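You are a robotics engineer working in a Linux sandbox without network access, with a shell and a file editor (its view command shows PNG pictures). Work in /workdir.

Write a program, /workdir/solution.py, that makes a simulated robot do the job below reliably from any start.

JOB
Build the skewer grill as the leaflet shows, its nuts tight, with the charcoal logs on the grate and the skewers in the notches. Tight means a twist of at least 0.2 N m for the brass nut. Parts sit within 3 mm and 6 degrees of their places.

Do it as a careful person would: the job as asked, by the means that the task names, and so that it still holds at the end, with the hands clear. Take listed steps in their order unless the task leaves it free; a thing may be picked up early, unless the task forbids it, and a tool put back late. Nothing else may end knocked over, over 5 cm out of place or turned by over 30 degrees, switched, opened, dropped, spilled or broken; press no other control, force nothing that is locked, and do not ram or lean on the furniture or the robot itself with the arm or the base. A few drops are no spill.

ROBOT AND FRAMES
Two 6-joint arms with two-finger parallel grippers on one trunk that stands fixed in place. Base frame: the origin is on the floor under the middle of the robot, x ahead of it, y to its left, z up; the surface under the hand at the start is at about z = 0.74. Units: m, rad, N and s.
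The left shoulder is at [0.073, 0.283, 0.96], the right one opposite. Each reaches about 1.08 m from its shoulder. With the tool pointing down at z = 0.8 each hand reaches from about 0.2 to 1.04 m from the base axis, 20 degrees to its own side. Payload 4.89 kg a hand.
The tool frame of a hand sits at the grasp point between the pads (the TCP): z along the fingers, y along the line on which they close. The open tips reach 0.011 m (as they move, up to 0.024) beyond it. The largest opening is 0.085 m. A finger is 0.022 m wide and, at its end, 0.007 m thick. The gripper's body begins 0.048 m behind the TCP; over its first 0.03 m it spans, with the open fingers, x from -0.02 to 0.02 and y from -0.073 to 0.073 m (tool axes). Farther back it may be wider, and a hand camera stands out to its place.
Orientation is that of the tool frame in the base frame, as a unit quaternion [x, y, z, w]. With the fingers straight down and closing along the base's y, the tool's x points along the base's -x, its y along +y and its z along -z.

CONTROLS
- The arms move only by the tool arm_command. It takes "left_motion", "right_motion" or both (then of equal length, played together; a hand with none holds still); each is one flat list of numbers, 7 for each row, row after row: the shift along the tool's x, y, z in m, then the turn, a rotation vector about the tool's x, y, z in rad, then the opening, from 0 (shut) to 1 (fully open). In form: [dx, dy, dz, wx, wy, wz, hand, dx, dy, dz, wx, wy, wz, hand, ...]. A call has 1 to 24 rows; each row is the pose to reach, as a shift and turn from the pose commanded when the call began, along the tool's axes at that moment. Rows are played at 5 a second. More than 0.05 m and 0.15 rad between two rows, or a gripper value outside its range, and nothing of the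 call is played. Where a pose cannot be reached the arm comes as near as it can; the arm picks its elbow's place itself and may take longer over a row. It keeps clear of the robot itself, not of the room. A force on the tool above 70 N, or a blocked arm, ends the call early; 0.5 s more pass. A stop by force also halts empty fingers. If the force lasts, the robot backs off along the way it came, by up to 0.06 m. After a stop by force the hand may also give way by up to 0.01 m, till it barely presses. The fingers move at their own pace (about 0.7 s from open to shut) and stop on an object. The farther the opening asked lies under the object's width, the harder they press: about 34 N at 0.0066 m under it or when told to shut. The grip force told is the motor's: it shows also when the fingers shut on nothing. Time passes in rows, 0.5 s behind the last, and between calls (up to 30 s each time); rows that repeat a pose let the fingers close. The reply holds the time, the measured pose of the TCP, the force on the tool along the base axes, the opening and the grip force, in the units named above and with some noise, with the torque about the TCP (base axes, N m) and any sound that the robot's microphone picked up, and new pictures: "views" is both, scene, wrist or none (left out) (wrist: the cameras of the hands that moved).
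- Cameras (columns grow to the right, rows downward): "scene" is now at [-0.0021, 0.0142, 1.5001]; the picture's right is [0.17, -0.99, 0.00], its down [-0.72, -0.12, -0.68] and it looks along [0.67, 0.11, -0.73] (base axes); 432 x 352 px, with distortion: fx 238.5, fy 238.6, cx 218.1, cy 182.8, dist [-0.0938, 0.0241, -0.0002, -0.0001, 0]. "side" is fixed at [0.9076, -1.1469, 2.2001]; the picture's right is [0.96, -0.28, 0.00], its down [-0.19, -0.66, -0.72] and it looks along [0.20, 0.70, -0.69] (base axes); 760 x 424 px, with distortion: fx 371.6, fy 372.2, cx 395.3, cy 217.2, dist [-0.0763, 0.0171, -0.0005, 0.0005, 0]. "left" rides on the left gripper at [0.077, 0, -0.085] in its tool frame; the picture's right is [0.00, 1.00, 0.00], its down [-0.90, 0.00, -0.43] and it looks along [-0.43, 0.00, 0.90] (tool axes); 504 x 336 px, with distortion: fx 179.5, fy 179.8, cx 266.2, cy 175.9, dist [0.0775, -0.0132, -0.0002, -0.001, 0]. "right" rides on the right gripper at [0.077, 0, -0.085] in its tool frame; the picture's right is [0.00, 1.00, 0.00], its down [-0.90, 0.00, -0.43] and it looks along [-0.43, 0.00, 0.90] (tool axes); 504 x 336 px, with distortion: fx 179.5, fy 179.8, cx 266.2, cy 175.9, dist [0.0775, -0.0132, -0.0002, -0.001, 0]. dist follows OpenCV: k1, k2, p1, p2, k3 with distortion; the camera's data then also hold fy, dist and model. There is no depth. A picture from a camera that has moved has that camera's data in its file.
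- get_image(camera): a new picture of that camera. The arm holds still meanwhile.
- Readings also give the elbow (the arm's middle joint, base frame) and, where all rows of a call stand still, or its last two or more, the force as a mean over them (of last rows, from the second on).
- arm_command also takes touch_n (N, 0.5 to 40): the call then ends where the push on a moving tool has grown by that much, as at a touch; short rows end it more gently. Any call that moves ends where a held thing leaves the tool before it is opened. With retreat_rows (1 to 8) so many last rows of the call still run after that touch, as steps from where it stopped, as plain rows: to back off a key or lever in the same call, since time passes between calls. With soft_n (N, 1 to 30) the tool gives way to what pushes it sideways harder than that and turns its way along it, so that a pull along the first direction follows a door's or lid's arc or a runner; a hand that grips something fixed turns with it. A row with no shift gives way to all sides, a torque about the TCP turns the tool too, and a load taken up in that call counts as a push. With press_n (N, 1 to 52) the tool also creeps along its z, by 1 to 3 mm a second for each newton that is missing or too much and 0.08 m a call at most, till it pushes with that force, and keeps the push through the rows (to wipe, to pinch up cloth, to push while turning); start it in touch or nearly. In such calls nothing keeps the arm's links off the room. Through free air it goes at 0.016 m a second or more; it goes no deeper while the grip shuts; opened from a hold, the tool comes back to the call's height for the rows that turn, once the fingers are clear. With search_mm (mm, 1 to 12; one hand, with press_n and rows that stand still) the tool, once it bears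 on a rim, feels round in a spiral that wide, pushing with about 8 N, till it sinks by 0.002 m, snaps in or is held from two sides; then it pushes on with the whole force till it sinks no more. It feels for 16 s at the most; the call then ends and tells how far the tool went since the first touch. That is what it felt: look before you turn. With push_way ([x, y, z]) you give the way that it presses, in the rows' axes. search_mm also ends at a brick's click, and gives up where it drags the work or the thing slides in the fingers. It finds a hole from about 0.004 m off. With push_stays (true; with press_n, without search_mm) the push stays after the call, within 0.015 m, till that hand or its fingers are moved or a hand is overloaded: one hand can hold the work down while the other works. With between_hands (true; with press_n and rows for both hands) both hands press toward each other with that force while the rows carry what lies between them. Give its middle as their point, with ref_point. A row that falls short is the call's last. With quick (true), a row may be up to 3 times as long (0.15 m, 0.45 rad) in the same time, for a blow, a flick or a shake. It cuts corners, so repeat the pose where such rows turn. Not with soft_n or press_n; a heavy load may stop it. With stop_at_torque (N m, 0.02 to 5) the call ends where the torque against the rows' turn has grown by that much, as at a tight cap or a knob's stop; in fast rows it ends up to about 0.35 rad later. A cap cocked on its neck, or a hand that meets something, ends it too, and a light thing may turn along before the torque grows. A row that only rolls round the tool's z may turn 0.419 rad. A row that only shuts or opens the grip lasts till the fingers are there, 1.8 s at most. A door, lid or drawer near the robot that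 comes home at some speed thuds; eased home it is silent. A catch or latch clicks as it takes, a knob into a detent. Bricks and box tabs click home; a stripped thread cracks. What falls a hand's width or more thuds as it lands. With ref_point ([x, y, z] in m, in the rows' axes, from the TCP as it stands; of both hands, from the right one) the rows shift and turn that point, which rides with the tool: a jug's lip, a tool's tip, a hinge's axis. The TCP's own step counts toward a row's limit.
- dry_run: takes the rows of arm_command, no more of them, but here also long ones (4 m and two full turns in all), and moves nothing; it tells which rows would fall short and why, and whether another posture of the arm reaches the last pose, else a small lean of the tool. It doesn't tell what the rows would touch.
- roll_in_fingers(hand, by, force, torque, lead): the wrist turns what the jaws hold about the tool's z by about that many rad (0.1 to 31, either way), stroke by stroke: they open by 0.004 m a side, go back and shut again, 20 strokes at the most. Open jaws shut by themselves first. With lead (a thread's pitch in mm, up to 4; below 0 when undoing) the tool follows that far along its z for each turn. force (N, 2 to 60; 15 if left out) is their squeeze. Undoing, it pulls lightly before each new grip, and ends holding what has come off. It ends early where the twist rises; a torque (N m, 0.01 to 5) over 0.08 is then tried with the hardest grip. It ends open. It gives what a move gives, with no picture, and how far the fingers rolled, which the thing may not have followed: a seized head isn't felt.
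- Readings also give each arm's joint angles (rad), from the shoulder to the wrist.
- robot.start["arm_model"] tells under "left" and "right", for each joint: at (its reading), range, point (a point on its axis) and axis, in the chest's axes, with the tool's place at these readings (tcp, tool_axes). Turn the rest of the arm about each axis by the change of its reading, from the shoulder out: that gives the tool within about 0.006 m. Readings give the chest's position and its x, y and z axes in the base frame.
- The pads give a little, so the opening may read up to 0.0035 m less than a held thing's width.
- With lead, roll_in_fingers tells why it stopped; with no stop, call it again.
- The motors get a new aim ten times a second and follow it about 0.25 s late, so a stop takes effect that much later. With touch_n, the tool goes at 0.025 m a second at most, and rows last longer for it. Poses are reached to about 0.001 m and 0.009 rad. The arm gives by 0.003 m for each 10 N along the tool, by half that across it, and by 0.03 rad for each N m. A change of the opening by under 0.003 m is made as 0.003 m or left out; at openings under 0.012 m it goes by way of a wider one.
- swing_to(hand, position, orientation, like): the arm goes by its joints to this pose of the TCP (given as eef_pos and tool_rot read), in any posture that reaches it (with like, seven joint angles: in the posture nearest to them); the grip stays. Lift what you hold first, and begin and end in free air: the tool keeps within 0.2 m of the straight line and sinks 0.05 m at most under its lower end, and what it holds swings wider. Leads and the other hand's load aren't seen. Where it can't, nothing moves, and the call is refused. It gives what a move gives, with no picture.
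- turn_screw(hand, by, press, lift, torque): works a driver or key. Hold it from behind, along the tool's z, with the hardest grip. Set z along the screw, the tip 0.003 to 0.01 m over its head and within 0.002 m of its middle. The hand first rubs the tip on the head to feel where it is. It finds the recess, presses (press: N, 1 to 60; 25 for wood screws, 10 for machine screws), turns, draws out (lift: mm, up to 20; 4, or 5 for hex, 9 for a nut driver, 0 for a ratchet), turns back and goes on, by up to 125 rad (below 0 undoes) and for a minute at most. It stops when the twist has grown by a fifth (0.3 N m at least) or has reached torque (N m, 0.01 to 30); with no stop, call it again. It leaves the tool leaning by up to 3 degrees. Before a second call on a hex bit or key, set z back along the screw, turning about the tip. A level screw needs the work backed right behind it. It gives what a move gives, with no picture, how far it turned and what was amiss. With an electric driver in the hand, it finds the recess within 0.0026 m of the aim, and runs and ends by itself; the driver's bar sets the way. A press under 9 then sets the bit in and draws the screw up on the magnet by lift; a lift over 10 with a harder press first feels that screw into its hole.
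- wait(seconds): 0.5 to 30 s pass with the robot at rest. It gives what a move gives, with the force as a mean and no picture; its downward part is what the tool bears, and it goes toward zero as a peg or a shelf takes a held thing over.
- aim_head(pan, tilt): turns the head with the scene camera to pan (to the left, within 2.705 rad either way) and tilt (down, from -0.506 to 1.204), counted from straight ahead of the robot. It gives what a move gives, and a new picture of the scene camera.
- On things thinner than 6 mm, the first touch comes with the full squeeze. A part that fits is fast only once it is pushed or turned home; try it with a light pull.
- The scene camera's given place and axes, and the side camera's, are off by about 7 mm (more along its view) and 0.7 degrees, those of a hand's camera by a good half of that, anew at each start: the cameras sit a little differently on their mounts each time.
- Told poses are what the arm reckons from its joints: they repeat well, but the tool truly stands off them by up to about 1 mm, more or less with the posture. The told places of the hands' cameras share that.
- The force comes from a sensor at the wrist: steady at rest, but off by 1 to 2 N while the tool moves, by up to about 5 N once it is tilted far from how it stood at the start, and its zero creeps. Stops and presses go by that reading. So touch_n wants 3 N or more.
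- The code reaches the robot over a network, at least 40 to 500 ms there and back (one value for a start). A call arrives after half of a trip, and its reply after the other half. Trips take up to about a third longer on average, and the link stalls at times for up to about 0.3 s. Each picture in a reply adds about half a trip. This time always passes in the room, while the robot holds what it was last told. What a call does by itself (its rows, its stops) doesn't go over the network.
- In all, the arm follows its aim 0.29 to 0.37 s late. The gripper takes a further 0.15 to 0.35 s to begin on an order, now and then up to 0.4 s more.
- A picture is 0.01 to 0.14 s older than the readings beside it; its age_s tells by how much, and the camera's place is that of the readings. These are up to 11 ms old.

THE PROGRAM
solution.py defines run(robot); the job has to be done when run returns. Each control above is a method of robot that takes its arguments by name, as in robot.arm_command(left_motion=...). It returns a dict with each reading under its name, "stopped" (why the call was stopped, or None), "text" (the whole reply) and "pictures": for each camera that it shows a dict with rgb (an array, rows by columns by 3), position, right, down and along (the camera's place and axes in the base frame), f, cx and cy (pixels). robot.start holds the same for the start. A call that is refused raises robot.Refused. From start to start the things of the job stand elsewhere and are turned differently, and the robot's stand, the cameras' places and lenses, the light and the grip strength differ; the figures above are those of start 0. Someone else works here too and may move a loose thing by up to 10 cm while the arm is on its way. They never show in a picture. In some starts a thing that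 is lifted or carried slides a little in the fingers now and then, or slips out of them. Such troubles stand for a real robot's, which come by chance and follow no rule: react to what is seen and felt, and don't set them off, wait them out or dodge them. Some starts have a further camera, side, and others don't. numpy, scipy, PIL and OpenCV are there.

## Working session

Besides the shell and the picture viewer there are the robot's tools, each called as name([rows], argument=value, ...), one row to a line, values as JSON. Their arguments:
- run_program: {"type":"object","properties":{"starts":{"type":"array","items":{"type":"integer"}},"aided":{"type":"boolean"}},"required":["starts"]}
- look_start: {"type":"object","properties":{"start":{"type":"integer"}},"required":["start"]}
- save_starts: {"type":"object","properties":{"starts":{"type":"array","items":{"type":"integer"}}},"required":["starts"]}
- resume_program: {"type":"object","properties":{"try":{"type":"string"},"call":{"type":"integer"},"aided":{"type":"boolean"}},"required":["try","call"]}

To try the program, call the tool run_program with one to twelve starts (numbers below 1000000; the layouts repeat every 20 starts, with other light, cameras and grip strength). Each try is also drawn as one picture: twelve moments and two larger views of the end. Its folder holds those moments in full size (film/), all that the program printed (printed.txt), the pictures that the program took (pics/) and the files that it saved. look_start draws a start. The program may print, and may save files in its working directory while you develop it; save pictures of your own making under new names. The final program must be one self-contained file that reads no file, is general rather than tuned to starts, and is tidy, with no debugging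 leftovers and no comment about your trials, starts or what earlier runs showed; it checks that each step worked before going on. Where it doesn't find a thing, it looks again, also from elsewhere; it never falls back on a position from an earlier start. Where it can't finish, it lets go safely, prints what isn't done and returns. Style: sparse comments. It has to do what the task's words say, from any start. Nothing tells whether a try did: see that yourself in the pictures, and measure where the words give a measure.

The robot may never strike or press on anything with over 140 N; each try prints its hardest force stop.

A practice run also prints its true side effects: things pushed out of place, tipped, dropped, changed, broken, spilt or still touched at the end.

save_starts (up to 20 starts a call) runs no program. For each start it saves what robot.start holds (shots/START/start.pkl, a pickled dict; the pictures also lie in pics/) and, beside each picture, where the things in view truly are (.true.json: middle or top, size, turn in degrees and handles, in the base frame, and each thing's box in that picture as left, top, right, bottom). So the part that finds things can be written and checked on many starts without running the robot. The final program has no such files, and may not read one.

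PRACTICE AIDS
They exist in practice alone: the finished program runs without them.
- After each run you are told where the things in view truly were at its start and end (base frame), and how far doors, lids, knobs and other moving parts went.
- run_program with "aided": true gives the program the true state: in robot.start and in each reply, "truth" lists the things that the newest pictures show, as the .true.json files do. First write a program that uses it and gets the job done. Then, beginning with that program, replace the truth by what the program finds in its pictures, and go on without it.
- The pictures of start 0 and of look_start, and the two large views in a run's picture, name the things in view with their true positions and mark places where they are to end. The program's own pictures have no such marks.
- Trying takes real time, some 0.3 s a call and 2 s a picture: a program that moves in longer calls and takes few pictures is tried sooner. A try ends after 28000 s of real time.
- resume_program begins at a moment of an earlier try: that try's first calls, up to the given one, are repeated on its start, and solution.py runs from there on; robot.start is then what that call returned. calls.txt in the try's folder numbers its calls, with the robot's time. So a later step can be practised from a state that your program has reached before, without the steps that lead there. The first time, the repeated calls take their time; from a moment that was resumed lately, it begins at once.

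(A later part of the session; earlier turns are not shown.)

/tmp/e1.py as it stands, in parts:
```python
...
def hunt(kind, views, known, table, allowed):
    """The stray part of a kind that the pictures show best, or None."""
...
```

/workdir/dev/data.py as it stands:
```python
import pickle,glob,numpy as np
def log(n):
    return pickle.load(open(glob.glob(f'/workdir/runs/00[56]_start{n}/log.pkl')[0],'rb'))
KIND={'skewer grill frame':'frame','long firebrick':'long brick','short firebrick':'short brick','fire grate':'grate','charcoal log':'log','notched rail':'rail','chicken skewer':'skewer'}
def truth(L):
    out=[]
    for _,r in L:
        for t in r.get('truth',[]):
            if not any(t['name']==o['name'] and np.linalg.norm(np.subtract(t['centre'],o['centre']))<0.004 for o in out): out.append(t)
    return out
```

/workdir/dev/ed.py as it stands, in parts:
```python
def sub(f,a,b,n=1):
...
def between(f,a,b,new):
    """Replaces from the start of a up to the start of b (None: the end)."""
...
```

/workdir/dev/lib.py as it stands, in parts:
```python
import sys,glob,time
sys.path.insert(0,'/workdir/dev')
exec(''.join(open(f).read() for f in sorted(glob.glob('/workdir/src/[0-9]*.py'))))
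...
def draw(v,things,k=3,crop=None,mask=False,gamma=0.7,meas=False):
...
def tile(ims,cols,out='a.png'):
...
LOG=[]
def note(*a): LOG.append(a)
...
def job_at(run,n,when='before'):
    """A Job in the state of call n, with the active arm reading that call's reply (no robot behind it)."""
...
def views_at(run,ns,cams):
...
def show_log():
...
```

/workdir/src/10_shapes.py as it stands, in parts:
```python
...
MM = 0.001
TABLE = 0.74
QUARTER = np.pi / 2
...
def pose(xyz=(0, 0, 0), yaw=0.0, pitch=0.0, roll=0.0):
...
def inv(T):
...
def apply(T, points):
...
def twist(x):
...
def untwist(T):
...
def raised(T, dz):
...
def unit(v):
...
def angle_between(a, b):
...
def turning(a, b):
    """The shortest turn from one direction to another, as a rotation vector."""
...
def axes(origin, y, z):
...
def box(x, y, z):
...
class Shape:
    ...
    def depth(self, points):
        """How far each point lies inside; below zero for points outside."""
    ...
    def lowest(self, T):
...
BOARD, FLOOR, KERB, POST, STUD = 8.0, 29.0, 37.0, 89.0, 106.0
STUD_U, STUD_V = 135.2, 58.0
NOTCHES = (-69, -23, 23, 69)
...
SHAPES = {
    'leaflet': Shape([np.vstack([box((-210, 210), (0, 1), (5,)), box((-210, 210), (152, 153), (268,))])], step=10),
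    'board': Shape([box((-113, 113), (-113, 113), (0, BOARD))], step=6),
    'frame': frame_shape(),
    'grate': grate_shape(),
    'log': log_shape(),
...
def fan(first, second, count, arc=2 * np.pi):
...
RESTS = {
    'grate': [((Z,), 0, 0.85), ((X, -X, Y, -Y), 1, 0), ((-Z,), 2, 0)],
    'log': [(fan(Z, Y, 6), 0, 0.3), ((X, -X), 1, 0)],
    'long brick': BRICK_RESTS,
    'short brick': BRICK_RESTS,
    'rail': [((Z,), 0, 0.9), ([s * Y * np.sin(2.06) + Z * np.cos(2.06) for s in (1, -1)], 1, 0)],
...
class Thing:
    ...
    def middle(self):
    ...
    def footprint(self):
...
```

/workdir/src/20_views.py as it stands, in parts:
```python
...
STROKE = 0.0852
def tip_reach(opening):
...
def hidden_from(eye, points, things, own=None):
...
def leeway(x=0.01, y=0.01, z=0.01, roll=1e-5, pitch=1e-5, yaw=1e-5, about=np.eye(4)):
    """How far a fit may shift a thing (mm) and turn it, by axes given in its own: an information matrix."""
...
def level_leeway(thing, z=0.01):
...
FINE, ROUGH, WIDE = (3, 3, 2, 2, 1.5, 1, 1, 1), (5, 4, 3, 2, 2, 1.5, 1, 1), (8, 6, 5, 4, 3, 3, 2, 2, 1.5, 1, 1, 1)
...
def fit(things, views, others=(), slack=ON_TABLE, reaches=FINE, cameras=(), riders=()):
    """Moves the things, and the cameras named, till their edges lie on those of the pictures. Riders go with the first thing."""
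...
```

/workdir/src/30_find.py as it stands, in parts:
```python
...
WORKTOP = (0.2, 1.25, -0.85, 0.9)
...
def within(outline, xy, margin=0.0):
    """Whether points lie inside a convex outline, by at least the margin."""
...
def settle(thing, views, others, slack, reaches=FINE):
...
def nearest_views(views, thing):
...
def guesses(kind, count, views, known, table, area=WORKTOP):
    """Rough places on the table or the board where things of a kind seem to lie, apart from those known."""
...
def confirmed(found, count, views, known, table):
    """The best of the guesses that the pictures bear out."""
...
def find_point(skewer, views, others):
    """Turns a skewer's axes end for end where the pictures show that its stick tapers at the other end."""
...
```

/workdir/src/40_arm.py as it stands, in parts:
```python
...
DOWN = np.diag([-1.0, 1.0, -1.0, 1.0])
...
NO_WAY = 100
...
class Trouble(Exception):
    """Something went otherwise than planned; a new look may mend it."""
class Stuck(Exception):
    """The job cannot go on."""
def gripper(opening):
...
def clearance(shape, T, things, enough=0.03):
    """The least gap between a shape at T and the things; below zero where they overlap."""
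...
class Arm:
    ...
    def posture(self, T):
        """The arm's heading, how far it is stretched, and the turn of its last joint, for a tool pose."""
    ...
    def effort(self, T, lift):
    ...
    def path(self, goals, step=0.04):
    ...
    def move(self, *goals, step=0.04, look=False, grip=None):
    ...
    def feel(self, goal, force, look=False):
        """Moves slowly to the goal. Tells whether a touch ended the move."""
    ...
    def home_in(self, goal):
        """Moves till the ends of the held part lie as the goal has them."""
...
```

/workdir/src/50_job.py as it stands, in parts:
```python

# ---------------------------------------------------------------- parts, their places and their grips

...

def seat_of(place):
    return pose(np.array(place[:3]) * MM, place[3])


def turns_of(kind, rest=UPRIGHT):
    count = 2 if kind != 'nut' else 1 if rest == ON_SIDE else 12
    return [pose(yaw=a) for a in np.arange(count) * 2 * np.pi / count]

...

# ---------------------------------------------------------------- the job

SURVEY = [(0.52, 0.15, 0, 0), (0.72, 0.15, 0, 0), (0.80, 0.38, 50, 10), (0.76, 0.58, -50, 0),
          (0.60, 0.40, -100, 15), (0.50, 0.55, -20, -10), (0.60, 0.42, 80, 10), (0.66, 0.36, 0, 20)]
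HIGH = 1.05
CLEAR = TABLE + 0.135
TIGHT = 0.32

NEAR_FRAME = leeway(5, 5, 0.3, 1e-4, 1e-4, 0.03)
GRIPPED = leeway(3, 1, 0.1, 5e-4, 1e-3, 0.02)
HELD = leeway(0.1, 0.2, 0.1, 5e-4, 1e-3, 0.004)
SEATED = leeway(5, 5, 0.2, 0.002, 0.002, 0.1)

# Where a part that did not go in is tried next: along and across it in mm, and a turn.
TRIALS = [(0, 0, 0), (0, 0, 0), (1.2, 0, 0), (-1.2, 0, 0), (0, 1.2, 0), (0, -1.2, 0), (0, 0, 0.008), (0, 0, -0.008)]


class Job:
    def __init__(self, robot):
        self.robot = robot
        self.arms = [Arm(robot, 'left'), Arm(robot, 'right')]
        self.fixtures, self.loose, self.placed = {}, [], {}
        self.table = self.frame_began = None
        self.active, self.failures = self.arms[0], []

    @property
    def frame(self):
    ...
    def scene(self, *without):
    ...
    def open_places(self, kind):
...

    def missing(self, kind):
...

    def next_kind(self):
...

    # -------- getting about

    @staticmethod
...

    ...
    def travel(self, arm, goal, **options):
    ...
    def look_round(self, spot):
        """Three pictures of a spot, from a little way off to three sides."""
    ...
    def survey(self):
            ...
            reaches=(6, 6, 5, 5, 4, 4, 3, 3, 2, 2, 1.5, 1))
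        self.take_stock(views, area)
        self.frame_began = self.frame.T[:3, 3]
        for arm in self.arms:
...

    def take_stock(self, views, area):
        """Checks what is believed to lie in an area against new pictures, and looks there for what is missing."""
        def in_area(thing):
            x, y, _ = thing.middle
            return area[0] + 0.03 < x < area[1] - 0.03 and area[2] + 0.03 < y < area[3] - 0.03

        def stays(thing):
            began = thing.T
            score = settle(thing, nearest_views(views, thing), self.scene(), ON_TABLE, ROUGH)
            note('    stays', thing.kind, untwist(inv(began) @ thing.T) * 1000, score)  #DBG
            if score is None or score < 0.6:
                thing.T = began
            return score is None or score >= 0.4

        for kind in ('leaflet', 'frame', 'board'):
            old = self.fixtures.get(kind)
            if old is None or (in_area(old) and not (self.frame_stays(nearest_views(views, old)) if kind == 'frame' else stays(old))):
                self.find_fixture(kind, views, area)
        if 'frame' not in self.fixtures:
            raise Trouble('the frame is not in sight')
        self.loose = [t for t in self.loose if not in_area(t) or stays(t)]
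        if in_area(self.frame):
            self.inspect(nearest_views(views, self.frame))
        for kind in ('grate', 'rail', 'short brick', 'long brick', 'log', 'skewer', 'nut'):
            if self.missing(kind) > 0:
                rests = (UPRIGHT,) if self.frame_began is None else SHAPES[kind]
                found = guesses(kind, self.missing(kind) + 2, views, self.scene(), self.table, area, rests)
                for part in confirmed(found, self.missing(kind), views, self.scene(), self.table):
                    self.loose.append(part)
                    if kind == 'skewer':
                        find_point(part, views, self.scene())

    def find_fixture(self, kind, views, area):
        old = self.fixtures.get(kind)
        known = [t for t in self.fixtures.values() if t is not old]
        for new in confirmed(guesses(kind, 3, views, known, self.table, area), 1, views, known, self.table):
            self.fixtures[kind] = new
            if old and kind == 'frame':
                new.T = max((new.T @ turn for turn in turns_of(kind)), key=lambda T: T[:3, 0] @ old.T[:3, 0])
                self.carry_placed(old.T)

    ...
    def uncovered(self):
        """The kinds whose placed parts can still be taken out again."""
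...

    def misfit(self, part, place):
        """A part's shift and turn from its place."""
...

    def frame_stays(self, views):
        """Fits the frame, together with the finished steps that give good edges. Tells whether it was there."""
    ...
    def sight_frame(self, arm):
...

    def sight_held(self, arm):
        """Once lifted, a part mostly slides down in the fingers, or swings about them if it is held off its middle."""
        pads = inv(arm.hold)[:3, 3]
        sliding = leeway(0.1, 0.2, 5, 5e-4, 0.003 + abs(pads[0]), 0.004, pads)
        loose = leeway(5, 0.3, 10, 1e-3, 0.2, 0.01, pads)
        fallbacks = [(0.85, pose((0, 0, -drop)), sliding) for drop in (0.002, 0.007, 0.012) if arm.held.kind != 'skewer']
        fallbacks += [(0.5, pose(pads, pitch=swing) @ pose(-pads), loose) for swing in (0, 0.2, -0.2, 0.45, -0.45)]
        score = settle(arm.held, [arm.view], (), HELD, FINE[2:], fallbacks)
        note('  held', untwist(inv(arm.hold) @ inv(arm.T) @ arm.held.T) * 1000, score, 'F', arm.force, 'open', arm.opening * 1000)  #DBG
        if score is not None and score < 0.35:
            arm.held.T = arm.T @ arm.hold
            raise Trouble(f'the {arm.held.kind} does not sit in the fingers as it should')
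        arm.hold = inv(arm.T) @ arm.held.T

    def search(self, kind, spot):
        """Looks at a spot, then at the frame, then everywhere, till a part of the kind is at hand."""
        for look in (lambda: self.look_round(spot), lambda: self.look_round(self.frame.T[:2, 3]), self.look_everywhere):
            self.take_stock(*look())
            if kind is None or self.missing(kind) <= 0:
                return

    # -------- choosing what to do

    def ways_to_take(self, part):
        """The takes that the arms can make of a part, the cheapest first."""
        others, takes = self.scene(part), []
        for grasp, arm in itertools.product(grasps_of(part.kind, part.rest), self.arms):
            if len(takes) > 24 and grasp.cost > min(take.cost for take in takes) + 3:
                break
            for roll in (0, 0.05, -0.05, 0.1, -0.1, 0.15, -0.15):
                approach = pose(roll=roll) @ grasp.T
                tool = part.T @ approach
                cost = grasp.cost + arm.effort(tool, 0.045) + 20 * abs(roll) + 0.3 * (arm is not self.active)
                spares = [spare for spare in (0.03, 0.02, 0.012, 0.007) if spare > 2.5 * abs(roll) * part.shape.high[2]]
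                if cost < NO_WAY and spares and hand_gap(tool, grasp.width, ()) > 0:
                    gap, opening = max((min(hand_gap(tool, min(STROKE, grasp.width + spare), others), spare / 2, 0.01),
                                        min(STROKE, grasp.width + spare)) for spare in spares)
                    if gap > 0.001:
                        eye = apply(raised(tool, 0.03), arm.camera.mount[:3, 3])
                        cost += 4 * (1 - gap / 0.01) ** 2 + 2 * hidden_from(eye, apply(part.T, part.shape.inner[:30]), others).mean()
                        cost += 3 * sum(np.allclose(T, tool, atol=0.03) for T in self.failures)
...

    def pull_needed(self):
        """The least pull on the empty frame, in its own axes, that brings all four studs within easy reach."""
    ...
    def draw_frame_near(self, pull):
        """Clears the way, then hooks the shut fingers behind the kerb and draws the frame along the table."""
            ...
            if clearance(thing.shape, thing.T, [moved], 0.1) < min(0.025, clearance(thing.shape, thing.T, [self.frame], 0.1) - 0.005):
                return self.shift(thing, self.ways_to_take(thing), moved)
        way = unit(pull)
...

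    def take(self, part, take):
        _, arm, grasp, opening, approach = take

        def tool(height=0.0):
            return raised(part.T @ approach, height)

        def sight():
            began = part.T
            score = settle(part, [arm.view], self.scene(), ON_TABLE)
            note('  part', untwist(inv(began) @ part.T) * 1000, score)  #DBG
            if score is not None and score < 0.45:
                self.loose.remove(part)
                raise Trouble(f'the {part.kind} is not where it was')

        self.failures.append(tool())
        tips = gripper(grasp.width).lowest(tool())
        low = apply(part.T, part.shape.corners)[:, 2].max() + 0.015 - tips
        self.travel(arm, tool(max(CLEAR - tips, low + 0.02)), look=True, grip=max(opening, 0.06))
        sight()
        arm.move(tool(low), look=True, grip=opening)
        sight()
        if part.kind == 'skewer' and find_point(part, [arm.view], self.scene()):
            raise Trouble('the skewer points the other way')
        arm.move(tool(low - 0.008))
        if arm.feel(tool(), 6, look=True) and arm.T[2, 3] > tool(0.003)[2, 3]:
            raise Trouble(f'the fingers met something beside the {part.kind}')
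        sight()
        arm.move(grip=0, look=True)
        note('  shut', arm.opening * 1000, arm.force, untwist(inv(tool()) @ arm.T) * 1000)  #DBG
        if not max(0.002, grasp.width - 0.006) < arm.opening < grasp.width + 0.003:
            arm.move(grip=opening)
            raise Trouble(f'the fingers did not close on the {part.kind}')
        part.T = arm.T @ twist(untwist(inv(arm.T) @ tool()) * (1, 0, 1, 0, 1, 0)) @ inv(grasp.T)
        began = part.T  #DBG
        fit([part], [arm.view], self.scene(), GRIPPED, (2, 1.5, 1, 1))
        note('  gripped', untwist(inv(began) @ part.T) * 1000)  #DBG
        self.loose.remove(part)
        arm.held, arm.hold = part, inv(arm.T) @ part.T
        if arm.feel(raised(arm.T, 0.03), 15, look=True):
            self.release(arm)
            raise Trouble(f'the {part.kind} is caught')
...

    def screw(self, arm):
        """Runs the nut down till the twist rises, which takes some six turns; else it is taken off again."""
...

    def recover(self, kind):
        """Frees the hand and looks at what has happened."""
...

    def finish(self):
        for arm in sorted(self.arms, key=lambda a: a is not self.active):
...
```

```bash
cd /workdir && cat > src/45_grips.py <<'E'


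# ---------------------------------------------------------------- grips

# For upright parts: the width between the pads, then heights of the finger tips and shifts along the part, the best first: mm.
GRIPS = {'grate': (58, (5,), (-35, 35, 0)), 'log': (32, (5, 9), (0, -12, 12)), 'long brick': (18, (35, 47), (0, -15, 15, -30, 30)),
         'short brick': (18, (35, 47), (0, -15, 15)), 'rail': (4, (7,), (0, -46, 46)), 'nut': (25, (3,), (0,)),
         'skewer': (4, (5,), (80, -80))}
# For parts that lie any way: the lines on which the fingers can close, and the width there in mm.
JAWS = {'grate': [((Y,), 58), ((Z,), 18)], 'log': [(fan(Z, Y, 3, np.pi), 28), (fan(Y, Z, 3, np.pi), 32), ((X,), 60)],
        'long brick': [((Y,), 18), ((Z,), 60)], 'short brick': [((Y,), 18), ((Z,), 60)], 'rail': [((Y,), 4), ((Y, Z), 22)],
        'nut': [(fan(X, Y, 8, np.pi), 25), ((Z,), 14.2)], 'skewer': [(fan(Y, Z, 12, np.pi), 4)]}
WEIGHTS = {'grate': 4, 'rail': 2.8, 'long brick': 1.5, 'short brick': 1.2, 'log': 0.4, 'nut': 0.4, 'skewer': 0.3}
MOST_LEAN = 0.96

# A grasp is the tool's pose in the part's axes; a take adds the arm, the opening, and a slight lean that the grip undoes.
Grasp = collections.namedtuple('Grasp', 'cost T width')
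Take = collections.namedtuple('Take', 'cost arm grasp opening approach')


def turns_of(kind):
    count = 12 if kind == 'nut' else 2
    return [pose(yaw=a) for a in np.arange(count) * 2 * np.pi / count]


def pad_axes(tool):
    """Axes between the pads: y along the line on which they close, z as near to straight up as their plane allows."""
    close = tool[:3, 1]
    return axes(tool[:3, 3], close, unit(Z - close * close[2]))


def pinch(shift, width, tips, lean):
    """The tool's pose in an upright part's axes, leaning about the line on which the fingers close."""
    tip = np.array([shift - 11 * np.cos(lean) * np.sin(2 * lean), 0, tips + 11 * abs(np.sin(lean))]) * MM
    return pose(tip, pitch=lean) @ pose((0, 0, tip_reach(width * MM))) @ DOWN


@functools.cache
def upright_grasps(kind):
    """The grasps in which a part can be put in its place. A leaning hand holds a heavy part by its middle only."""
    width, heights, shifts = GRIPS[kind]
    leans = (0,) if kind == 'nut' else (0, -45, 45) if kind == 'grate' else (0, -15, 15, -30, 30)
    grasps = [Grasp((lean / 15) ** 2 + WEIGHTS[kind] * abs(shift) / 50 + 2 * (tips != heights[0]),
                    turn @ pinch(shift, width, tips, np.radians(lean)), width * MM)
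              for turn, tips, shift, lean in itertools.product(turns_of(kind), heights, shifts, leans)
              if not (lean and shift and WEIGHTS[kind] > 2)]
    return sorted(grasps, key=lambda grasp: grasp.cost)


def landing(kind, grasp, width):
    """The cheapest (cost, pose over the origin) in which to set a held part down: upright, or as near to it as can be."""
    shape, back, best = SHAPES[kind], -grasp[:3, 2], (NO_WAY, None)
    for ups, regrips, slack in RESTS[kind]:
        up = max(ups, key=lambda up: up @ back)
        lean = angle_between(up, back)
        tilt = np.clip(lean - 0.7, 0, slack)
        cost = 8 * regrips + 2 * (lean - tilt) ** 2 + 3 * tilt
        if lean - tilt < MOST_LEAN and cost < best[0]:
            up = Rotation.from_rotvec(unit(turning(up, back)) * tilt).apply(up)
            T = twist(np.r_[0, 0, 0, turning(up, Z)]) @ pose(-shape.middle)
            T = raised(T, -shape.lowest(T))
            if min(gripper(min(STROKE, width + spare)).lowest(T @ grasp) for spare in (0, 0.01)) > 0.0015:
                best = cost, T
    return best


def faces(shape, close, width):
    """Points of a part's middle plane where both pads would bear on it, and those where it is too thick for them."""
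    plane = axes(shape.middle, close, unit(np.cross(close, X + 1e-6 * Y)))
    low, high = (f(apply(inv(plane), shape.corners), axis=0) for f in (np.min, np.max))
    points = apply(plane, box(np.arange(low[0] + 0.0005, high[0], 0.001), (0,), np.arange(low[2] + 0.0005, high[2], 0.001)))
    bears, thick = ([shape.depth(points + side * (width / 2 + extra) * close) > 0 for side in (1, -1)] for extra in (-0.0005, 0.001))
    return points[np.all(bears, axis=0)], points[np.any(thick, axis=0)]


def pad_places(part, A, width, bearing, thick):
    """Grasps with the tool's axes along those of A, rated by how deep, how wide and how near its middle they hold the part."""
    (x, _, z), (thick_x, _, thick_z) = (apply(inv(A), points).T for points in (bearing, thick))
    centre = apply(inv(A), part.shape.inner.mean(0))[::2]
    found = []
    for aside in np.arange(np.ceil(x.min() / 0.006), x.max() / 0.006) * 0.006:
        strip = np.stack([x, z], -1)[abs(x - aside) < 0.011]
        first = strip[:, 1].min(initial=1)
        last = min(strip[:, 1].max(initial=-1) + 0.008, thick_z[abs(thick_x - aside) < 0.013].min(initial=1) - 0.002)
        for tip in np.arange(first + 0.004, min(last, first + 0.045), 0.0025):
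            patch = strip[(strip[:, 1] < tip) & (strip[:, 1] > tip - 0.038)]
            if len(patch) > 15:
                load = WEIGHTS[part.kind] * np.linalg.norm(patch.mean(0) - centre) / np.linalg.norm(patch.std(0))
                cost = (load / 8) ** 2 + 4 * max(0, 1 - (tip - first) / 0.014) ** 2 + 40 * abs(patch[:, 0].mean() - aside)
                found += [(cost, len(patch), A @ pose((aside, 0, tip - tip_reach(width))))] * int(load < 16)
    most = max((area for _, area, _ in found), default=1)
    return [(cost + 2 * (1 - area / most) ** 2, T) for cost, area, T in found]


def any_grasps(part):
    """The grasps in which a part can be lifted as it lies and set down again, the cheapest first."""
    down, grasps = -part.T[2, :3], []
    for close, width in [(close, width * MM) for ways, width in JAWS[part.kind] for close in ways if abs(close @ down) < 0.75]:
        bearing, thick = faces(part.shape, close, width)
        plumb = axes(part.shape.middle, close, unit(down - close * (close @ down)))
        for lean in np.radians((0, -12, 12, -25, 25, -37, 37, -45, 45, -52, 52)):
            A = plumb @ pose(pitch=lean)
            tilt = angle_between(A[:3, 2], down)
            places = pad_places(part, A, width, bearing, thick) if tilt < MOST_LEAN else []
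            for (cost, T), flip in itertools.product(places, (np.eye(4), pose(yaw=np.pi))):
                if gripper(width).lowest(part.T @ T @ flip) > TABLE + 0.0015:
                    grasps.append(Grasp(cost + 2 * tilt ** 2 + landing(part.kind, T @ flip, width)[0], T @ flip, width))
    return sorted((grasp for grasp in grasps if grasp.cost < NO_WAY), key=lambda grasp: grasp.cost)


def hand_gap(T, opening, things):
    """The room round the hand at a pose; the table counts only where the hand all but touches it."""
    hand = gripper(opening)
    return clearance(hand, T, things) if hand.lowest(T) > TABLE + 0.0015 else -1
E
cat > /tmp/e2.py <<'E'
import sys; sys.path.insert(0,'/workdir/dev')
from ed import *
between(50,"# ---------------------------------------------------------------- parts, their places","SURVEY =",'''# ---------------------------------------------------------------- the job

# Where the parts go, in the leaflet's order and the frame's own axes: mm and a turn.
PLACES = {
    'grate': [(0, 0, FLOOR, 0)],
    'log': [(u, 0, FLOOR + 18, 0) for u in (0, -70.5, 70.5)],
    'long brick': [(u, v, FLOOR, 0) for u in (-63.4, 63.4) for v in (-STUD_V, STUD_V)],
    'short brick': [(u, 0, FLOOR, QUARTER) for u in (-STUD_U, STUD_U)],
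    'rail': [(0, v, POST, 0) for v in (-STUD_V, STUD_V)],
    'nut': [(u, v, POST + 5, 0) for u, v in ((STUD_U, STUD_V), (-STUD_U, -STUD_V), (STUD_U, -STUD_V), (-STUD_U, STUD_V))],
    'skewer': [(u, 0, POST + 2, QUARTER) for u in NOTCHES],
}

# Heights over its seat at which a part meets its guides, under which it has gone in, and at which the fingers
# have to stop; then the shift allowed: mm.
Fit = collections.namedtuple('Fit', 'entry inside stop play')
FITS = {kind: Fit(*np.array(mm) * MM) for kind, mm in {
    'grate': (9, 6, 4.5, 4), 'log': (2, 4, 0, 2.3), 'long brick': (60, 8, 0, 4), 'short brick': (60, 8, 0, 4),
    'rail': (17, 6, 0, 4), 'nut': (12, 9, 0, 4), 'skewer': (10, 3, 0, 2.3)}.items()}

''')
between(50,"NEAR_FRAME =","# Where a part that did not",'''NEAR_FRAME = leeway(5, 5, 0.3, 1e-4, 1e-4, 0.03)
SEATED = leeway(5, 5, 0.2, 0.002, 0.002, 0.1)

''')
sub(50,"\n\nclass Job:",'''

def seat_of(place):
    return pose(np.array(place[:3]) * MM, place[3])


class Job:''')
sub(50,'''    # -------- getting about
''','''    def on_frame(self, part):
        return clearance(part.shape, part.T, [self.frame, *self.placed.values()]) < 0.004 or within(self.frame.footprint(), part.middle[:2])

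    # -------- getting about
''')
sub(50,'''        self.take_stock(views, area)
        self.frame_began''','''        for kind in ('leaflet', 'frame', 'board'):
            self.find_fixture(kind, views, area)
        if 'frame' not in self.fixtures:
            raise Stuck('the frame is not in sight')
        for kind in ('grate', 'rail', 'short brick', 'long brick', 'log', 'skewer', 'nut'):
            count = len(PLACES[kind])
            for part in confirmed(guesses(kind, count + 2, views, self.scene(), self.table), count, views, self.scene(), self.table):
                self.admit(part, views)
        self.frame_began''')
between(50,"    def take_stock(","    def find_fixture(",'''    def take_stock(self, views, area):
        """Checks what is believed to lie in an area against new pictures, and looks there for what is missing."""
        def in_area(xy, margin=0.0):
            return (xy > np.add(area[::2], margin)).all(-1) & (xy < np.add(area[1::2], -margin)).all(-1)

        def stays(thing):
            if not in_area(thing.middle[:2], 0.03):
                return True
            if thing is self.frame:
                return self.frame_stays(nearest_views(views, thing))
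            began = thing.T
            score = settle(thing, nearest_views(views, thing), self.scene(), level_leeway(thing), ROUGH)
            note('    stays', thing.kind, untwist(inv(began) @ thing.T) * 1000, score)  #DBG
            if score is None or score < 0.6:
                thing.T = began
            return score is None or score >= 0.4

        def gather():
            for kind in PLACES:
                while self.missing(kind) > 0:
                    part = hunt(kind, views, self.scene(), self.table, lambda xy: in_area(xy) & within(self.table, xy, 0.005))
                    if part is None:
                        break
                    self.admit(part, views)

        for kind in ('leaflet', 'frame', 'board'):
            if kind not in self.fixtures or not stays(self.fixtures[kind]):
                self.find_fixture(kind, views, area)
        gather()
        before = self.scene()
        self.loose = [t for t in self.loose if stays(t)]
        if in_area(self.frame.middle[:2], 0.03):
            self.inspect(nearest_views(views, self.frame))
        if self.scene() != before:
            gather()

    def admit(self, part, views):
        """Lists a part that has been found: as placed if it sits in an open place, else as loose."""
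        if part.kind == 'skewer':
            find_point(part, views, self.scene())
        place = next((place for place in self.open_places(part.kind) if part.kind != 'nut' and self.sits(part, place)), None)
        if place:
            self.placed[part.kind, place] = part
        else:
            self.loose.append(part)

''')
between(50,"    def misfit(","    def frame_stays(",'''    def seats(self, part, place):
        """The ways round in which a part may sit, in the frame's axes; the skewers all point the same way."""
        seats = [seat_of(place) @ turn for turn in turns_of(part.kind)]
        skewers = [t for t in self.placed.values() if t.kind == part.kind == 'skewer' and t is not part]
        return [T for T in seats if all((self.frame.T @ T)[:3, 0] @ t.T[:3, 0] > 0 for t in skewers[:1])]

    def nearest_seat(self, part, place):
        return max((self.frame.T @ seat for seat in self.seats(part, place)), key=lambda T: T[:3, 0] @ part.T[:3, 0])

    def misfit(self, part, place):
        """A part's shift and turn from its place."""
        return untwist(inv(self.nearest_seat(part, place)) @ part.T) * (1, 1, 1, part.kind != 'skewer', 1, part.kind != 'nut')

    def sits(self, part, place):
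        off = self.misfit(part, place)
        return np.hypot(*off[:2]) < FITS[part.kind].play and abs(off[2]) < 0.003 and abs(off[3:]).max() < 0.08

    def inspect(self, views):
        """Placed parts that are not seen in their places count as missing."""
        for (kind, place), part in list(self.placed.items()):
            if kind in self.uncovered():
                part.T = self.nearest_seat(part, place)
                score = settle(part, views, self.scene(), SEATED, ROUGH)
                note('  sits', kind, place[:2], self.misfit(part, place) * 1000, score)  #DBG
                if score is not None and (score < 0.5 or not self.sits(part, place)):
                    note('UNPLACED', kind, place)  #DBG
                    del self.placed[kind, place]

''')
between(50,"    def sight_held(","    def pull_needed(",'''    def sight_held(self, arm):
        """Once lifted, a part may slide down in the fingers, or swing about them if it is held off its middle."""
        part, began = arm.held, arm.held.T
        pads = inv(began) @ pad_axes(arm.T)
        lever = apply(inv(pads), part.shape.middle)[0]
        best = settle(part, [arm.view], self.scene(), leeway(0.1, 0.2, 0.1, 5e-4, 1e-3, 0.004, pads), FINE[2:]), part.T
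        nudges = [pose((0, 0, -drop)) for drop in (0.002, 0.007, 0.012) if part.kind != 'skewer']
        nudges += [pose(pitch=swing * np.sign(lever)) for swing in (0.05, 0.15, 0.3, 0.5, 0.8) if abs(lever) > 0.02]
        sliding = leeway(0.1 + 30 * abs(lever), 0.2, 5, 5e-4, 0.003 + abs(lever), 0.004, pads)
        for nudge in nudges:
            if best[0] is not None and best[0] < (0.45 if part.kind == 'skewer' else 0.85):
                part.T = began @ pads @ nudge @ inv(pads)
                score = settle(part, [arm.view], self.scene(), sliding, ROUGH) or 0
                if score > best[0] + 0.12 and part.middle[2] < apply(began, part.shape.middle)[2]:
                    best = score, part.T
        score, part.T = best
        note('  held', untwist(inv(began) @ part.T) * 1000, score, 'F', arm.force, 'open', arm.opening * 1000)  #DBG
        lost = score is not None and score < 0.35
        part.T = began if lost else part.T
        arm.hold = inv(arm.T) @ part.T
        if lost or angle_between(part.T[:3, 2], began[:3, 2]) > 0.08:
            raise Trouble(f'the {part.kind} does not sit in the fingers as it should')

    def search(self, spot):
        """Looks at a spot, then at the frame, then everywhere, till no part is missing. What turns up far off is looked at again."""
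        for look in (lambda: self.look_round(spot), lambda: self.look_round(self.frame.T[:2, 3]), self.look_everywhere):
            known, (views, area) = self.scene(), look()
            self.take_stock(views, area)
            for part in [t for t in self.loose if t not in known]:
                if part in self.loose and (area is WORKTOP or np.linalg.norm(part.middle[:2] - np.reshape(area, (2, 2)).mean(1)) > 0.1):
                    self.loose.remove(part)
                    self.take_stock(*self.look_round(part.middle[:2]))
            if not any(self.missing(kind) > 0 for kind in PLACES):
                return

    # -------- choosing what to do

    def ways_to_take(self, part, grasps):
        """The takes that the arms can make of a part, the cheapest first."""
        others, takes = self.scene(part), []
        for grasp in grasps:
            if len(takes) > 24 and grasp.cost > min(take.cost for take in takes) + 3 or len(takes) > 150:
                break
            way = pad_axes(part.T @ grasp.T)[:3, 2]
            for roll in (0, 0.05, -0.05, 0.1, -0.1, 0.15, -0.15)[:7 if part.upright and not self.on_frame(part) else 1]:
                approach = pose(roll=roll) @ grasp.T
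                tool = part.T @ approach
                efforts = {arm: arm.effort(tool, 0.045) + 0.3 * (arm is not self.active) for arm in self.arms}
                openings = [min(STROKE, grasp.width + spare) for spare in (0.03, 0.02, 0.012, 0.007) if spare > 2.5 * abs(roll) * part.shape.high[2]]
                if min(efforts.values()) >= NO_WAY or -tool[2, 2] < np.cos(MOST_LEAN) or not openings or hand_gap(tool, grasp.width, others) < 0.0005:
                    continue
                gap, opening = max((min(hand_gap(tool, opening, others), (opening - grasp.width) / 2, 0.01), opening) for opening in openings)
                if gap > 0.001 and all(hand_gap(pose(back * way) @ tool, opening, self.scene()) > 0.0005 for back in (0.0, 0.02, 0.05)):
                    for arm in [arm for arm in self.arms if efforts[arm] < NO_WAY]:
                        eye = apply(raised(tool, 0.03), arm.camera.mount[:3, 3])
                        cost = grasp.cost + efforts[arm] + 20 * abs(roll) + 4 * (1 - gap / 0.01) ** 2
                        cost += 2 * hidden_from(eye, apply(part.T, part.shape.inner[:30]), others).mean()
                        cost += 3 * sum(np.allclose(T, tool, atol=0.03) for T in self.failures)
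                        takes.append(Take(cost, arm, grasp, opening, approach))
                    break
        return sorted(takes, key=lambda take: take.cost)

    def upright_takes(self, part):
        return self.ways_to_take(part, upright_grasps(part.kind)) if part.upright or part.kind == 'skewer' else []

    def best_way(self, part, takes, place):
        """The cheapest (cost, take, seat) that brings a part to a place."""
        best, fit_ = (NO_WAY, None, None), FITS[part.kind]
        if clearance(part.shape, self.frame.T @ seat_of(place), [t for t in self.loose if t is not part]) < 0.001:
            return best
        for take, seat in itertools.product(takes, self.seats(part, place)):
            arm, grasp = take.arm, take.grasp
            if take.cost < best[0]:
                tool = self.frame.T @ seat @ grasp.T
                roll = arm.posture(tool)[2]
                cost = take.cost + arm.effort(tool, fit_.entry + 0.005)
                cost += 0.1 * abs(roll) + 0.1 * abs(roll - arm.posture(part.T @ grasp.T)[2])
                if cost < best[0] and hand_gap(raised(tool, fit_.stop), grasp.width + 0.008, self.scene(part)) > 0.001:
                    best = (cost, take, seat)
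        return best

    def resting_place(self, arm, part, grasp, width, keep_clear=()):
        """The cheapest (cost, pose) in which to set a part down on the open table, where both arms reach it."""
        best, others = (NO_WAY, None), self.scene(part) + list(keep_clear)
        level = landing(part.kind, grasp, width)[1]
        if level is None:
            level = inv(pose(part.middle)) @ part.T
            level = raised(level, -part.shape.lowest(level))
        cells = np.stack(np.mgrid[0.3:1.0:0.005, -0.7:0.7:0.005], -1)
        free = within(self.table, cells, 0.01)
        for thing in others:
            free &= ~within(thing.footprint(), cells, -0.03 * (thing.kind == 'leaflet'))
        room = cv2.distanceTransform(np.pad(free[1:-1, 1:-1], 1).astype(np.uint8), cv2.DIST_L2, 3) * 0.005
        outline = apply(level, box(np.linspace(part.shape.low[0], part.shape.high[0], 9), *zip(part.shape.low[1:], part.shape.high[1:])))
        spots, options = cells[::6, ::6].reshape(-1, 2), []
        for yaw in np.arange(12) * np.pi / 6:
            index = ((spots[:, None] + apply(pose(yaw=yaw), outline)[:, :2] - cells[0, 0]) / 0.005).round().astype(int)
            least = room[tuple(np.clip(index, 0, np.array(room.shape) - 1).T)].min(0)
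            cost = 4 * (1 - np.minimum(least / 0.08, 1)) ** 2 + 3 * np.linalg.norm(spots - (0.55, 0), axis=1)
            options += [(cost[i], *spots[i], yaw) for i in np.flatnonzero(least > 0.012)]
        for cost, x, y, yaw in sorted(options)[:500]:
            goal = pose((x, y, TABLE), yaw) @ level
            tool = goal @ grasp
            cost += arm.effort(tool, 0.1) + 3 * sum(np.allclose(T, tool, atol=0.05) for T in self.failures)
            if cost < best[0] and clearance(part.shape, goal, others) > 0.012 and clearance(gripper(width + 0.01), tool, others) > 0.008:
                best = cost, goal
        return best

    def fetch(self, kind):
        """Brings one part of a kind to its place, or to where it can be taken better. What lies astray comes first."""
        strays = [t for t in self.loose if self.on_frame(t) or t.kind == kind and (not t.upright or t.bottom > TABLE + 0.012)]
        first = max(strays, key=lambda t: t.middle[2], default=None)
        if first and first.kind != kind:
            return self.make_way(first)
        parts, places = [t for t in self.loose if t.kind == kind], self.open_places(kind)
        takes = {part: self.upright_takes(part) for part in parts}
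        ways = {(part, place): self.best_way(part, takes[part], place) for part in parts for place in places}
        pairs = min((list(zip(parts, order)) for order in itertools.permutations(places)), key=lambda ps: sum(ways[p][0] for p in ps))
        part, place = min(pairs, key=lambda pair: (pair[0] is not first, ways[pair][0]))
        cost, take, seat = ways[part, place]
        if take is None:
            return self.make_way(part)
        note('choose', kind, part.T[:2, 3] * 1000, place[:2], cost, take.arm.side, 'lean', round(np.degrees(angle_between(-take.grasp.T[:3, 2], Z))), 'gcost', take.grasp.cost, 'open', take.opening * 1000, 'roll', untwist(take.approach @ inv(take.grasp.T))[3])  #DBG
        self.take(part, take)
        self.put(take.arm, place, seat)

    def make_way(self, part, *keep_clear):
        """Sets a part down on the open table, or else the neighbour that hems it in."""
        gaps = {t: clearance(part.shape, part.T, [t], 0.1) for t in self.loose if t is not part}
        for thing in [part] + [t for t in sorted(gaps, key=gaps.get)[:2] if gaps[t] < 0.06]:
            takes = self.upright_takes(thing) or self.ways_to_take(thing, any_grasps(thing))
            ways = [(take, *self.resting_place(take.arm, thing, take.grasp.T, take.grasp.width, keep_clear)) for take in takes[:8]]
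            take, cost, goal = min(ways, key=lambda way: way[0].cost + way[1], default=(None, None, None))
            if goal is not None:
                note('shift', thing.kind, thing.middle * 1000, 'up', thing.T[2, :3] * 100, 'to', goal[:3, 3] * 1000, goal[2, :3] * 100, take.cost, cost, take.arm.side, 'w', take.grasp.width * 1000, take.opening * 1000, 'tool', (thing.T @ take.approach)[:3, 2] * 100)  #DBG
                self.take(thing, take)
                self.lay_down(take.arm, goal)
                return self.search(apply(goal, thing.shape.middle)[:2])
        raise Stuck(f'a {part.kind} lies where no hand can take it')

''')
sub(50,"return self.shift(thing, self.ways_to_take(thing), moved)","return self.make_way(thing, moved)")
between(50,"    def take(self","    def screw(",'''    def take(self, part, take):
        _, arm, grasp, opening, approach = take
        way = pad_axes(part.T @ grasp.T)[:3, 2]

        def tool(height=0.0):
            return pose(height * way / way[2]) @ part.T @ approach

        def sight():
            began = part.T
            score = settle(part, [arm.view], self.scene(), level_leeway(part))
            note('  part', untwist(inv(began) @ part.T) * 1000, score)  #DBG
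            if score is not None and score < 0.45:
                self.loose.remove(part)
                raise Trouble(f'the {part.kind} is not where it was')

        self.failures.append(tool())
        tips = gripper(grasp.width).lowest(tool())
        low = part.top + 0.015 - tips
        self.travel(arm, tool(max(CLEAR - tips, low + 0.02)), look=True, grip=max(opening, 0.06 * (not self.on_frame(part))))
        sight()
        if self.on_frame(part):
            low = max(low, TABLE + STUD * MM + 0.01 - tips)
        arm.move(tool(low), look=True, grip=opening)
        sight()
        arm.move(tool(low - 0.008))
        if arm.feel(tool(), 6, look=True) and arm.T[2, 3] > tool(0.003)[2, 3]:
            arm.move(tool(low), step=0.02)
            raise Trouble(f'the fingers met something beside the {part.kind}')
        sight()
        arm.move(grip=0, look=True)
        note('  shut', arm.opening * 1000, arm.force, untwist(inv(tool()) @ arm.T) * 1000)  #DBG
        if not max(0.002, grasp.width - 0.006) < arm.opening < grasp.width + 0.003:
            self.release(arm, opening)
            raise Trouble(f'the fingers did not close on the {part.kind}')
        lift = max(0.03, (TABLE + STUD * MM - part.bottom) * self.on_frame(part))
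        part.T = arm.T @ twist(untwist(inv(arm.T) @ tool()) * (1, 0, 1, 0, 1, 0)) @ inv(grasp.T)
        began = part.T  #DBG
        fit([part], [arm.view], self.scene(), leeway(3, 1, 0.1, 5e-4, 1e-3, 0.02, inv(part.T) @ pad_axes(arm.T)), (2, 1.5, 1, 1))
        note('  gripped', untwist(inv(began) @ part.T) * 1000)  #DBG
        self.loose.remove(part)
        arm.held, arm.hold, down = part, inv(arm.T) @ part.T, arm.T
        if arm.feel(raised(down, lift), 15, look=True):
            arm.feel(down, 15)
            self.release(arm)
            raise Trouble(f'the {part.kind} is caught')
        self.sight_held(arm)

    def release(self, arm, opening=None):
        arm.held = None
        arm.move(grip=opening or arm.opening + 0.008)
        arm.move(pose(pad_axes(arm.T)[:3, 2] * max(0.05, CLEAR - arm.T[2, 3])) @ arm.T, step=0.02)

    def lay_down(self, arm, goal):
        tool = goal @ inv(arm.hold)
        self.travel(arm, raised(tool, 0.1))
        arm.feel(raised(tool, -0.015), 5)
        note('  laid', untwist(inv(goal) @ arm.held.T) * 1000)  #DBG
        self.release(arm)

    def put(self, arm, place, seat):
        part = arm.held
        entry, inside, _, _ = FITS[part.kind]

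        def tool(height, trial=(0, 0, 0)):
            return self.frame.T @ seat @ pose((trial[0] * MM, trial[1] * MM, height), trial[2]) @ inv(arm.hold)

        def sight():
            self.sight_held(arm)
            self.sight_frame(arm)

        self.travel(arm, tool(max(entry + 0.015, (STUD + 15 - place[2]) * MM)), look=True)
        sight()
        for trial in TRIALS:
            arm.move(tool(entry + 0.005), step=0.02, look=True)
            sight()
            arm.home_in(tool(entry + 0.003, trial))
            note('  off', self.misfit(part, place) * 1000, trial)  #DBG
            arm.feel(tool(-0.003, trial), 6)
            off = self.misfit(part, place)
            note('  in', arm.stopped, off * 1000, arm.force)  #DBG
            if off[2] < inside:
                break
        else:
            raise Trouble(f'the {part.kind} does not go into its place')
        if part.kind == 'nut':
            self.screw(arm)
        part.T = self.frame.T @ seat
        self.placed[part.kind, place] = part
        self.release(arm)

''')
between(50,"    def recover(","    def finish(",'''    def recover(self):
        """Frees the hand and looks at what has happened."""
        arm = self.active
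        spot = arm.T[:2, 3]
        if arm.held:
            part = arm.held
            goal = self.resting_place(arm, part, inv(arm.hold), arm.opening)[1]
            if goal is None:
                raise Stuck(f'there is no room to set the {part.kind} down')
            self.lay_down(arm, goal)
            self.take_stock(*self.look_round(part.middle[:2]))
        self.search(spot)

    def build(self):
        self.survey()
        troubled = False
        for _ in range(STEPS):
            kind = self.next_kind()
            try:
                if troubled:
                    self.recover()
                    troubled = False
                elif kind is None:
                    return
                elif not self.placed and self.pull_needed() is not None and not any(map(self.on_frame, self.loose)):
                    self.draw_frame_near(self.pull_needed())
                elif self.missing(kind) == len(self.open_places(kind)):
                    self.search(self.frame.T[:2, 3])
                    if self.missing(kind) == len(self.open_places(kind)) > 0:
                        raise Stuck(f'a {kind} cannot be found')
                else:
                    self.fetch(kind)
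                    if not self.open_places(kind):
                        self.take_stock(*self.look_round(self.frame.T[:2, 3]))
            except (Trouble, self.robot.Refused) as trouble:
                note('TROUBLE', trouble, self.active.T[:3, 3] * 1000)  #DBG
                troubled = True

''')
sub(50,"TIGHT = 0.32\n","TIGHT = 0.32\nSTEPS = 80\n")
E
python3 /tmp/e2.py && cat > dev/w4.py <<'E'
from lib import *
def test(run,ns,drop=None,show=True):
    j=job_at(run,ns[-1],'before'); cams=[a.camera for a in j.arms]
    V=views_at(run,ns,cams)
    old=None
    if drop:
        key=[k for k in j.placed if k[0]==drop[0]][drop[1]] if drop[1]>=0 else None
        old=j.placed.pop(key) if key else j.loose.pop([i for i,t in enumerate(j.loose) if t.kind==drop[0]][drop[1]])
    c=np.mean([v.tool[:2,3] for v in V],0); t0=time.time()
    kind=drop[0] if drop else next(k for k in PLACES if j.missing(k)>0)
    j.frame_stays(V); LOG.clear()
    p=hunt(kind,V,j.scene(),j.table,lambda xy:(abs(xy-c)<0.22).all(-1)&within(j.table,xy,0.005))
    print(run,ns,kind,'t=%.1f'%(time.time()-t0), None if p is None or old is None else untwist(inv(old.T)@p.T)*1000); show_log()
    return j,p,V
if __name__=='__main__':
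    ims=[]
    for run,ns in (('010_start11',[192,193,194]),('010_start14',[48,49,50])):
        j,p,V=test(run,ns)
        if p:
            ims+=[draw(v,j.scene()+[p],1.3) for v in V[1:]]
            j.loose.append(p); t0=time.time(); G=any_grasps(p); t1=time.time(); K=j.ways_to_take(p,G); print(len(G),len(K),t1-t0,time.time()-t1)
            for k in K[:4]: print('%.1f %.1f'%(k.cost,k.grasp.cost),k.arm.side,k.grasp.width,k.opening,k.grasp.T[:3,3]*1000,(p.T@k.grasp.T)[:3,2],landing(p.kind,k.grasp.T,k.grasp.width)[1][2,:3])
    tile(ims,2)
E
export OMP_NUM_THREADS=1 OPENBLAS_NUM_THREADS=1; cd dev && python3 w4.py
```

```text
010_start11 [192, 193, 194] rail t=4.2 None
    hunt rail [723.9 -12.7 852.2] up [-4.8 63.3 77.2] yaw 59.8 2.17 0.864 1.31
    hunt rail [723.9 -12.7 852.2] up [-4.8 63.3 77.3] yaw 59.8 2.16 0.861 1.3
    hunt rail [723.9 -12.7 852.2] up [-4.8 63.3 77.3] yaw 59.8 2.16 0.86 1.3
508 151 0.4350414276123047 1.9222075939178467
2.0 1.5 right 0.004 0.034 [-6.47  0.   34.23] [-0.41  0.51 -0.76] [0. 0. 1.]
2.0 1.5 right 0.004 0.034 [-6.47  0.   34.23] [-0.41  0.51 -0.76] [0. 0. 1.]
2.1 1.2 right 0.004 0.034 [-7.34  0.   32.35] [-0.53  0.34 -0.77] [0. 0. 1.]
2.1 1.2 right 0.004 0.034 [-7.34  0.   32.35] [-0.53  0.34 -0.77] [0. 0. 1.]
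010_start14 [48, 49, 50] grate t=3.2 None
    hunt grate [769.8 14.3 821.9] up [-39.0 -1.1 92.1] yaw 63.9 1.43 0.852 0.578
    hunt grate [769.8 14.3 821.9] up [39.0 1.1 92.1] yaw -116 1.33 0.855 0.475
    hunt grate [777.6 28.8 825.4] up [-39.7 6.6 -91.6] yaw 63.9 1.23 0.774 0.494
1098 152 0.6452314853668213 0.8342235088348389
0.4 0.4 left 0.058 0.0852 [ 3.03  0.   24.92] [-0.08 -0.19 -0.98] [0. 0. 1.]
0.4 0.4 left 0.058 0.0852 [ 3.03  0.   24.92] [-0.08 -0.19 -0.98] [0. 0. 1.]
0.5 0.5 left 0.058 0.0852 [ 6.52  0.   23.45] [-0.18 -0.38 -0.91] [0. 0. 1.]
0.5 0.5 left 0.058 0.0852 [ 6.52  0.   23.45] [-0.18 -0.38 -0.91] [0. 0. 1.]
```

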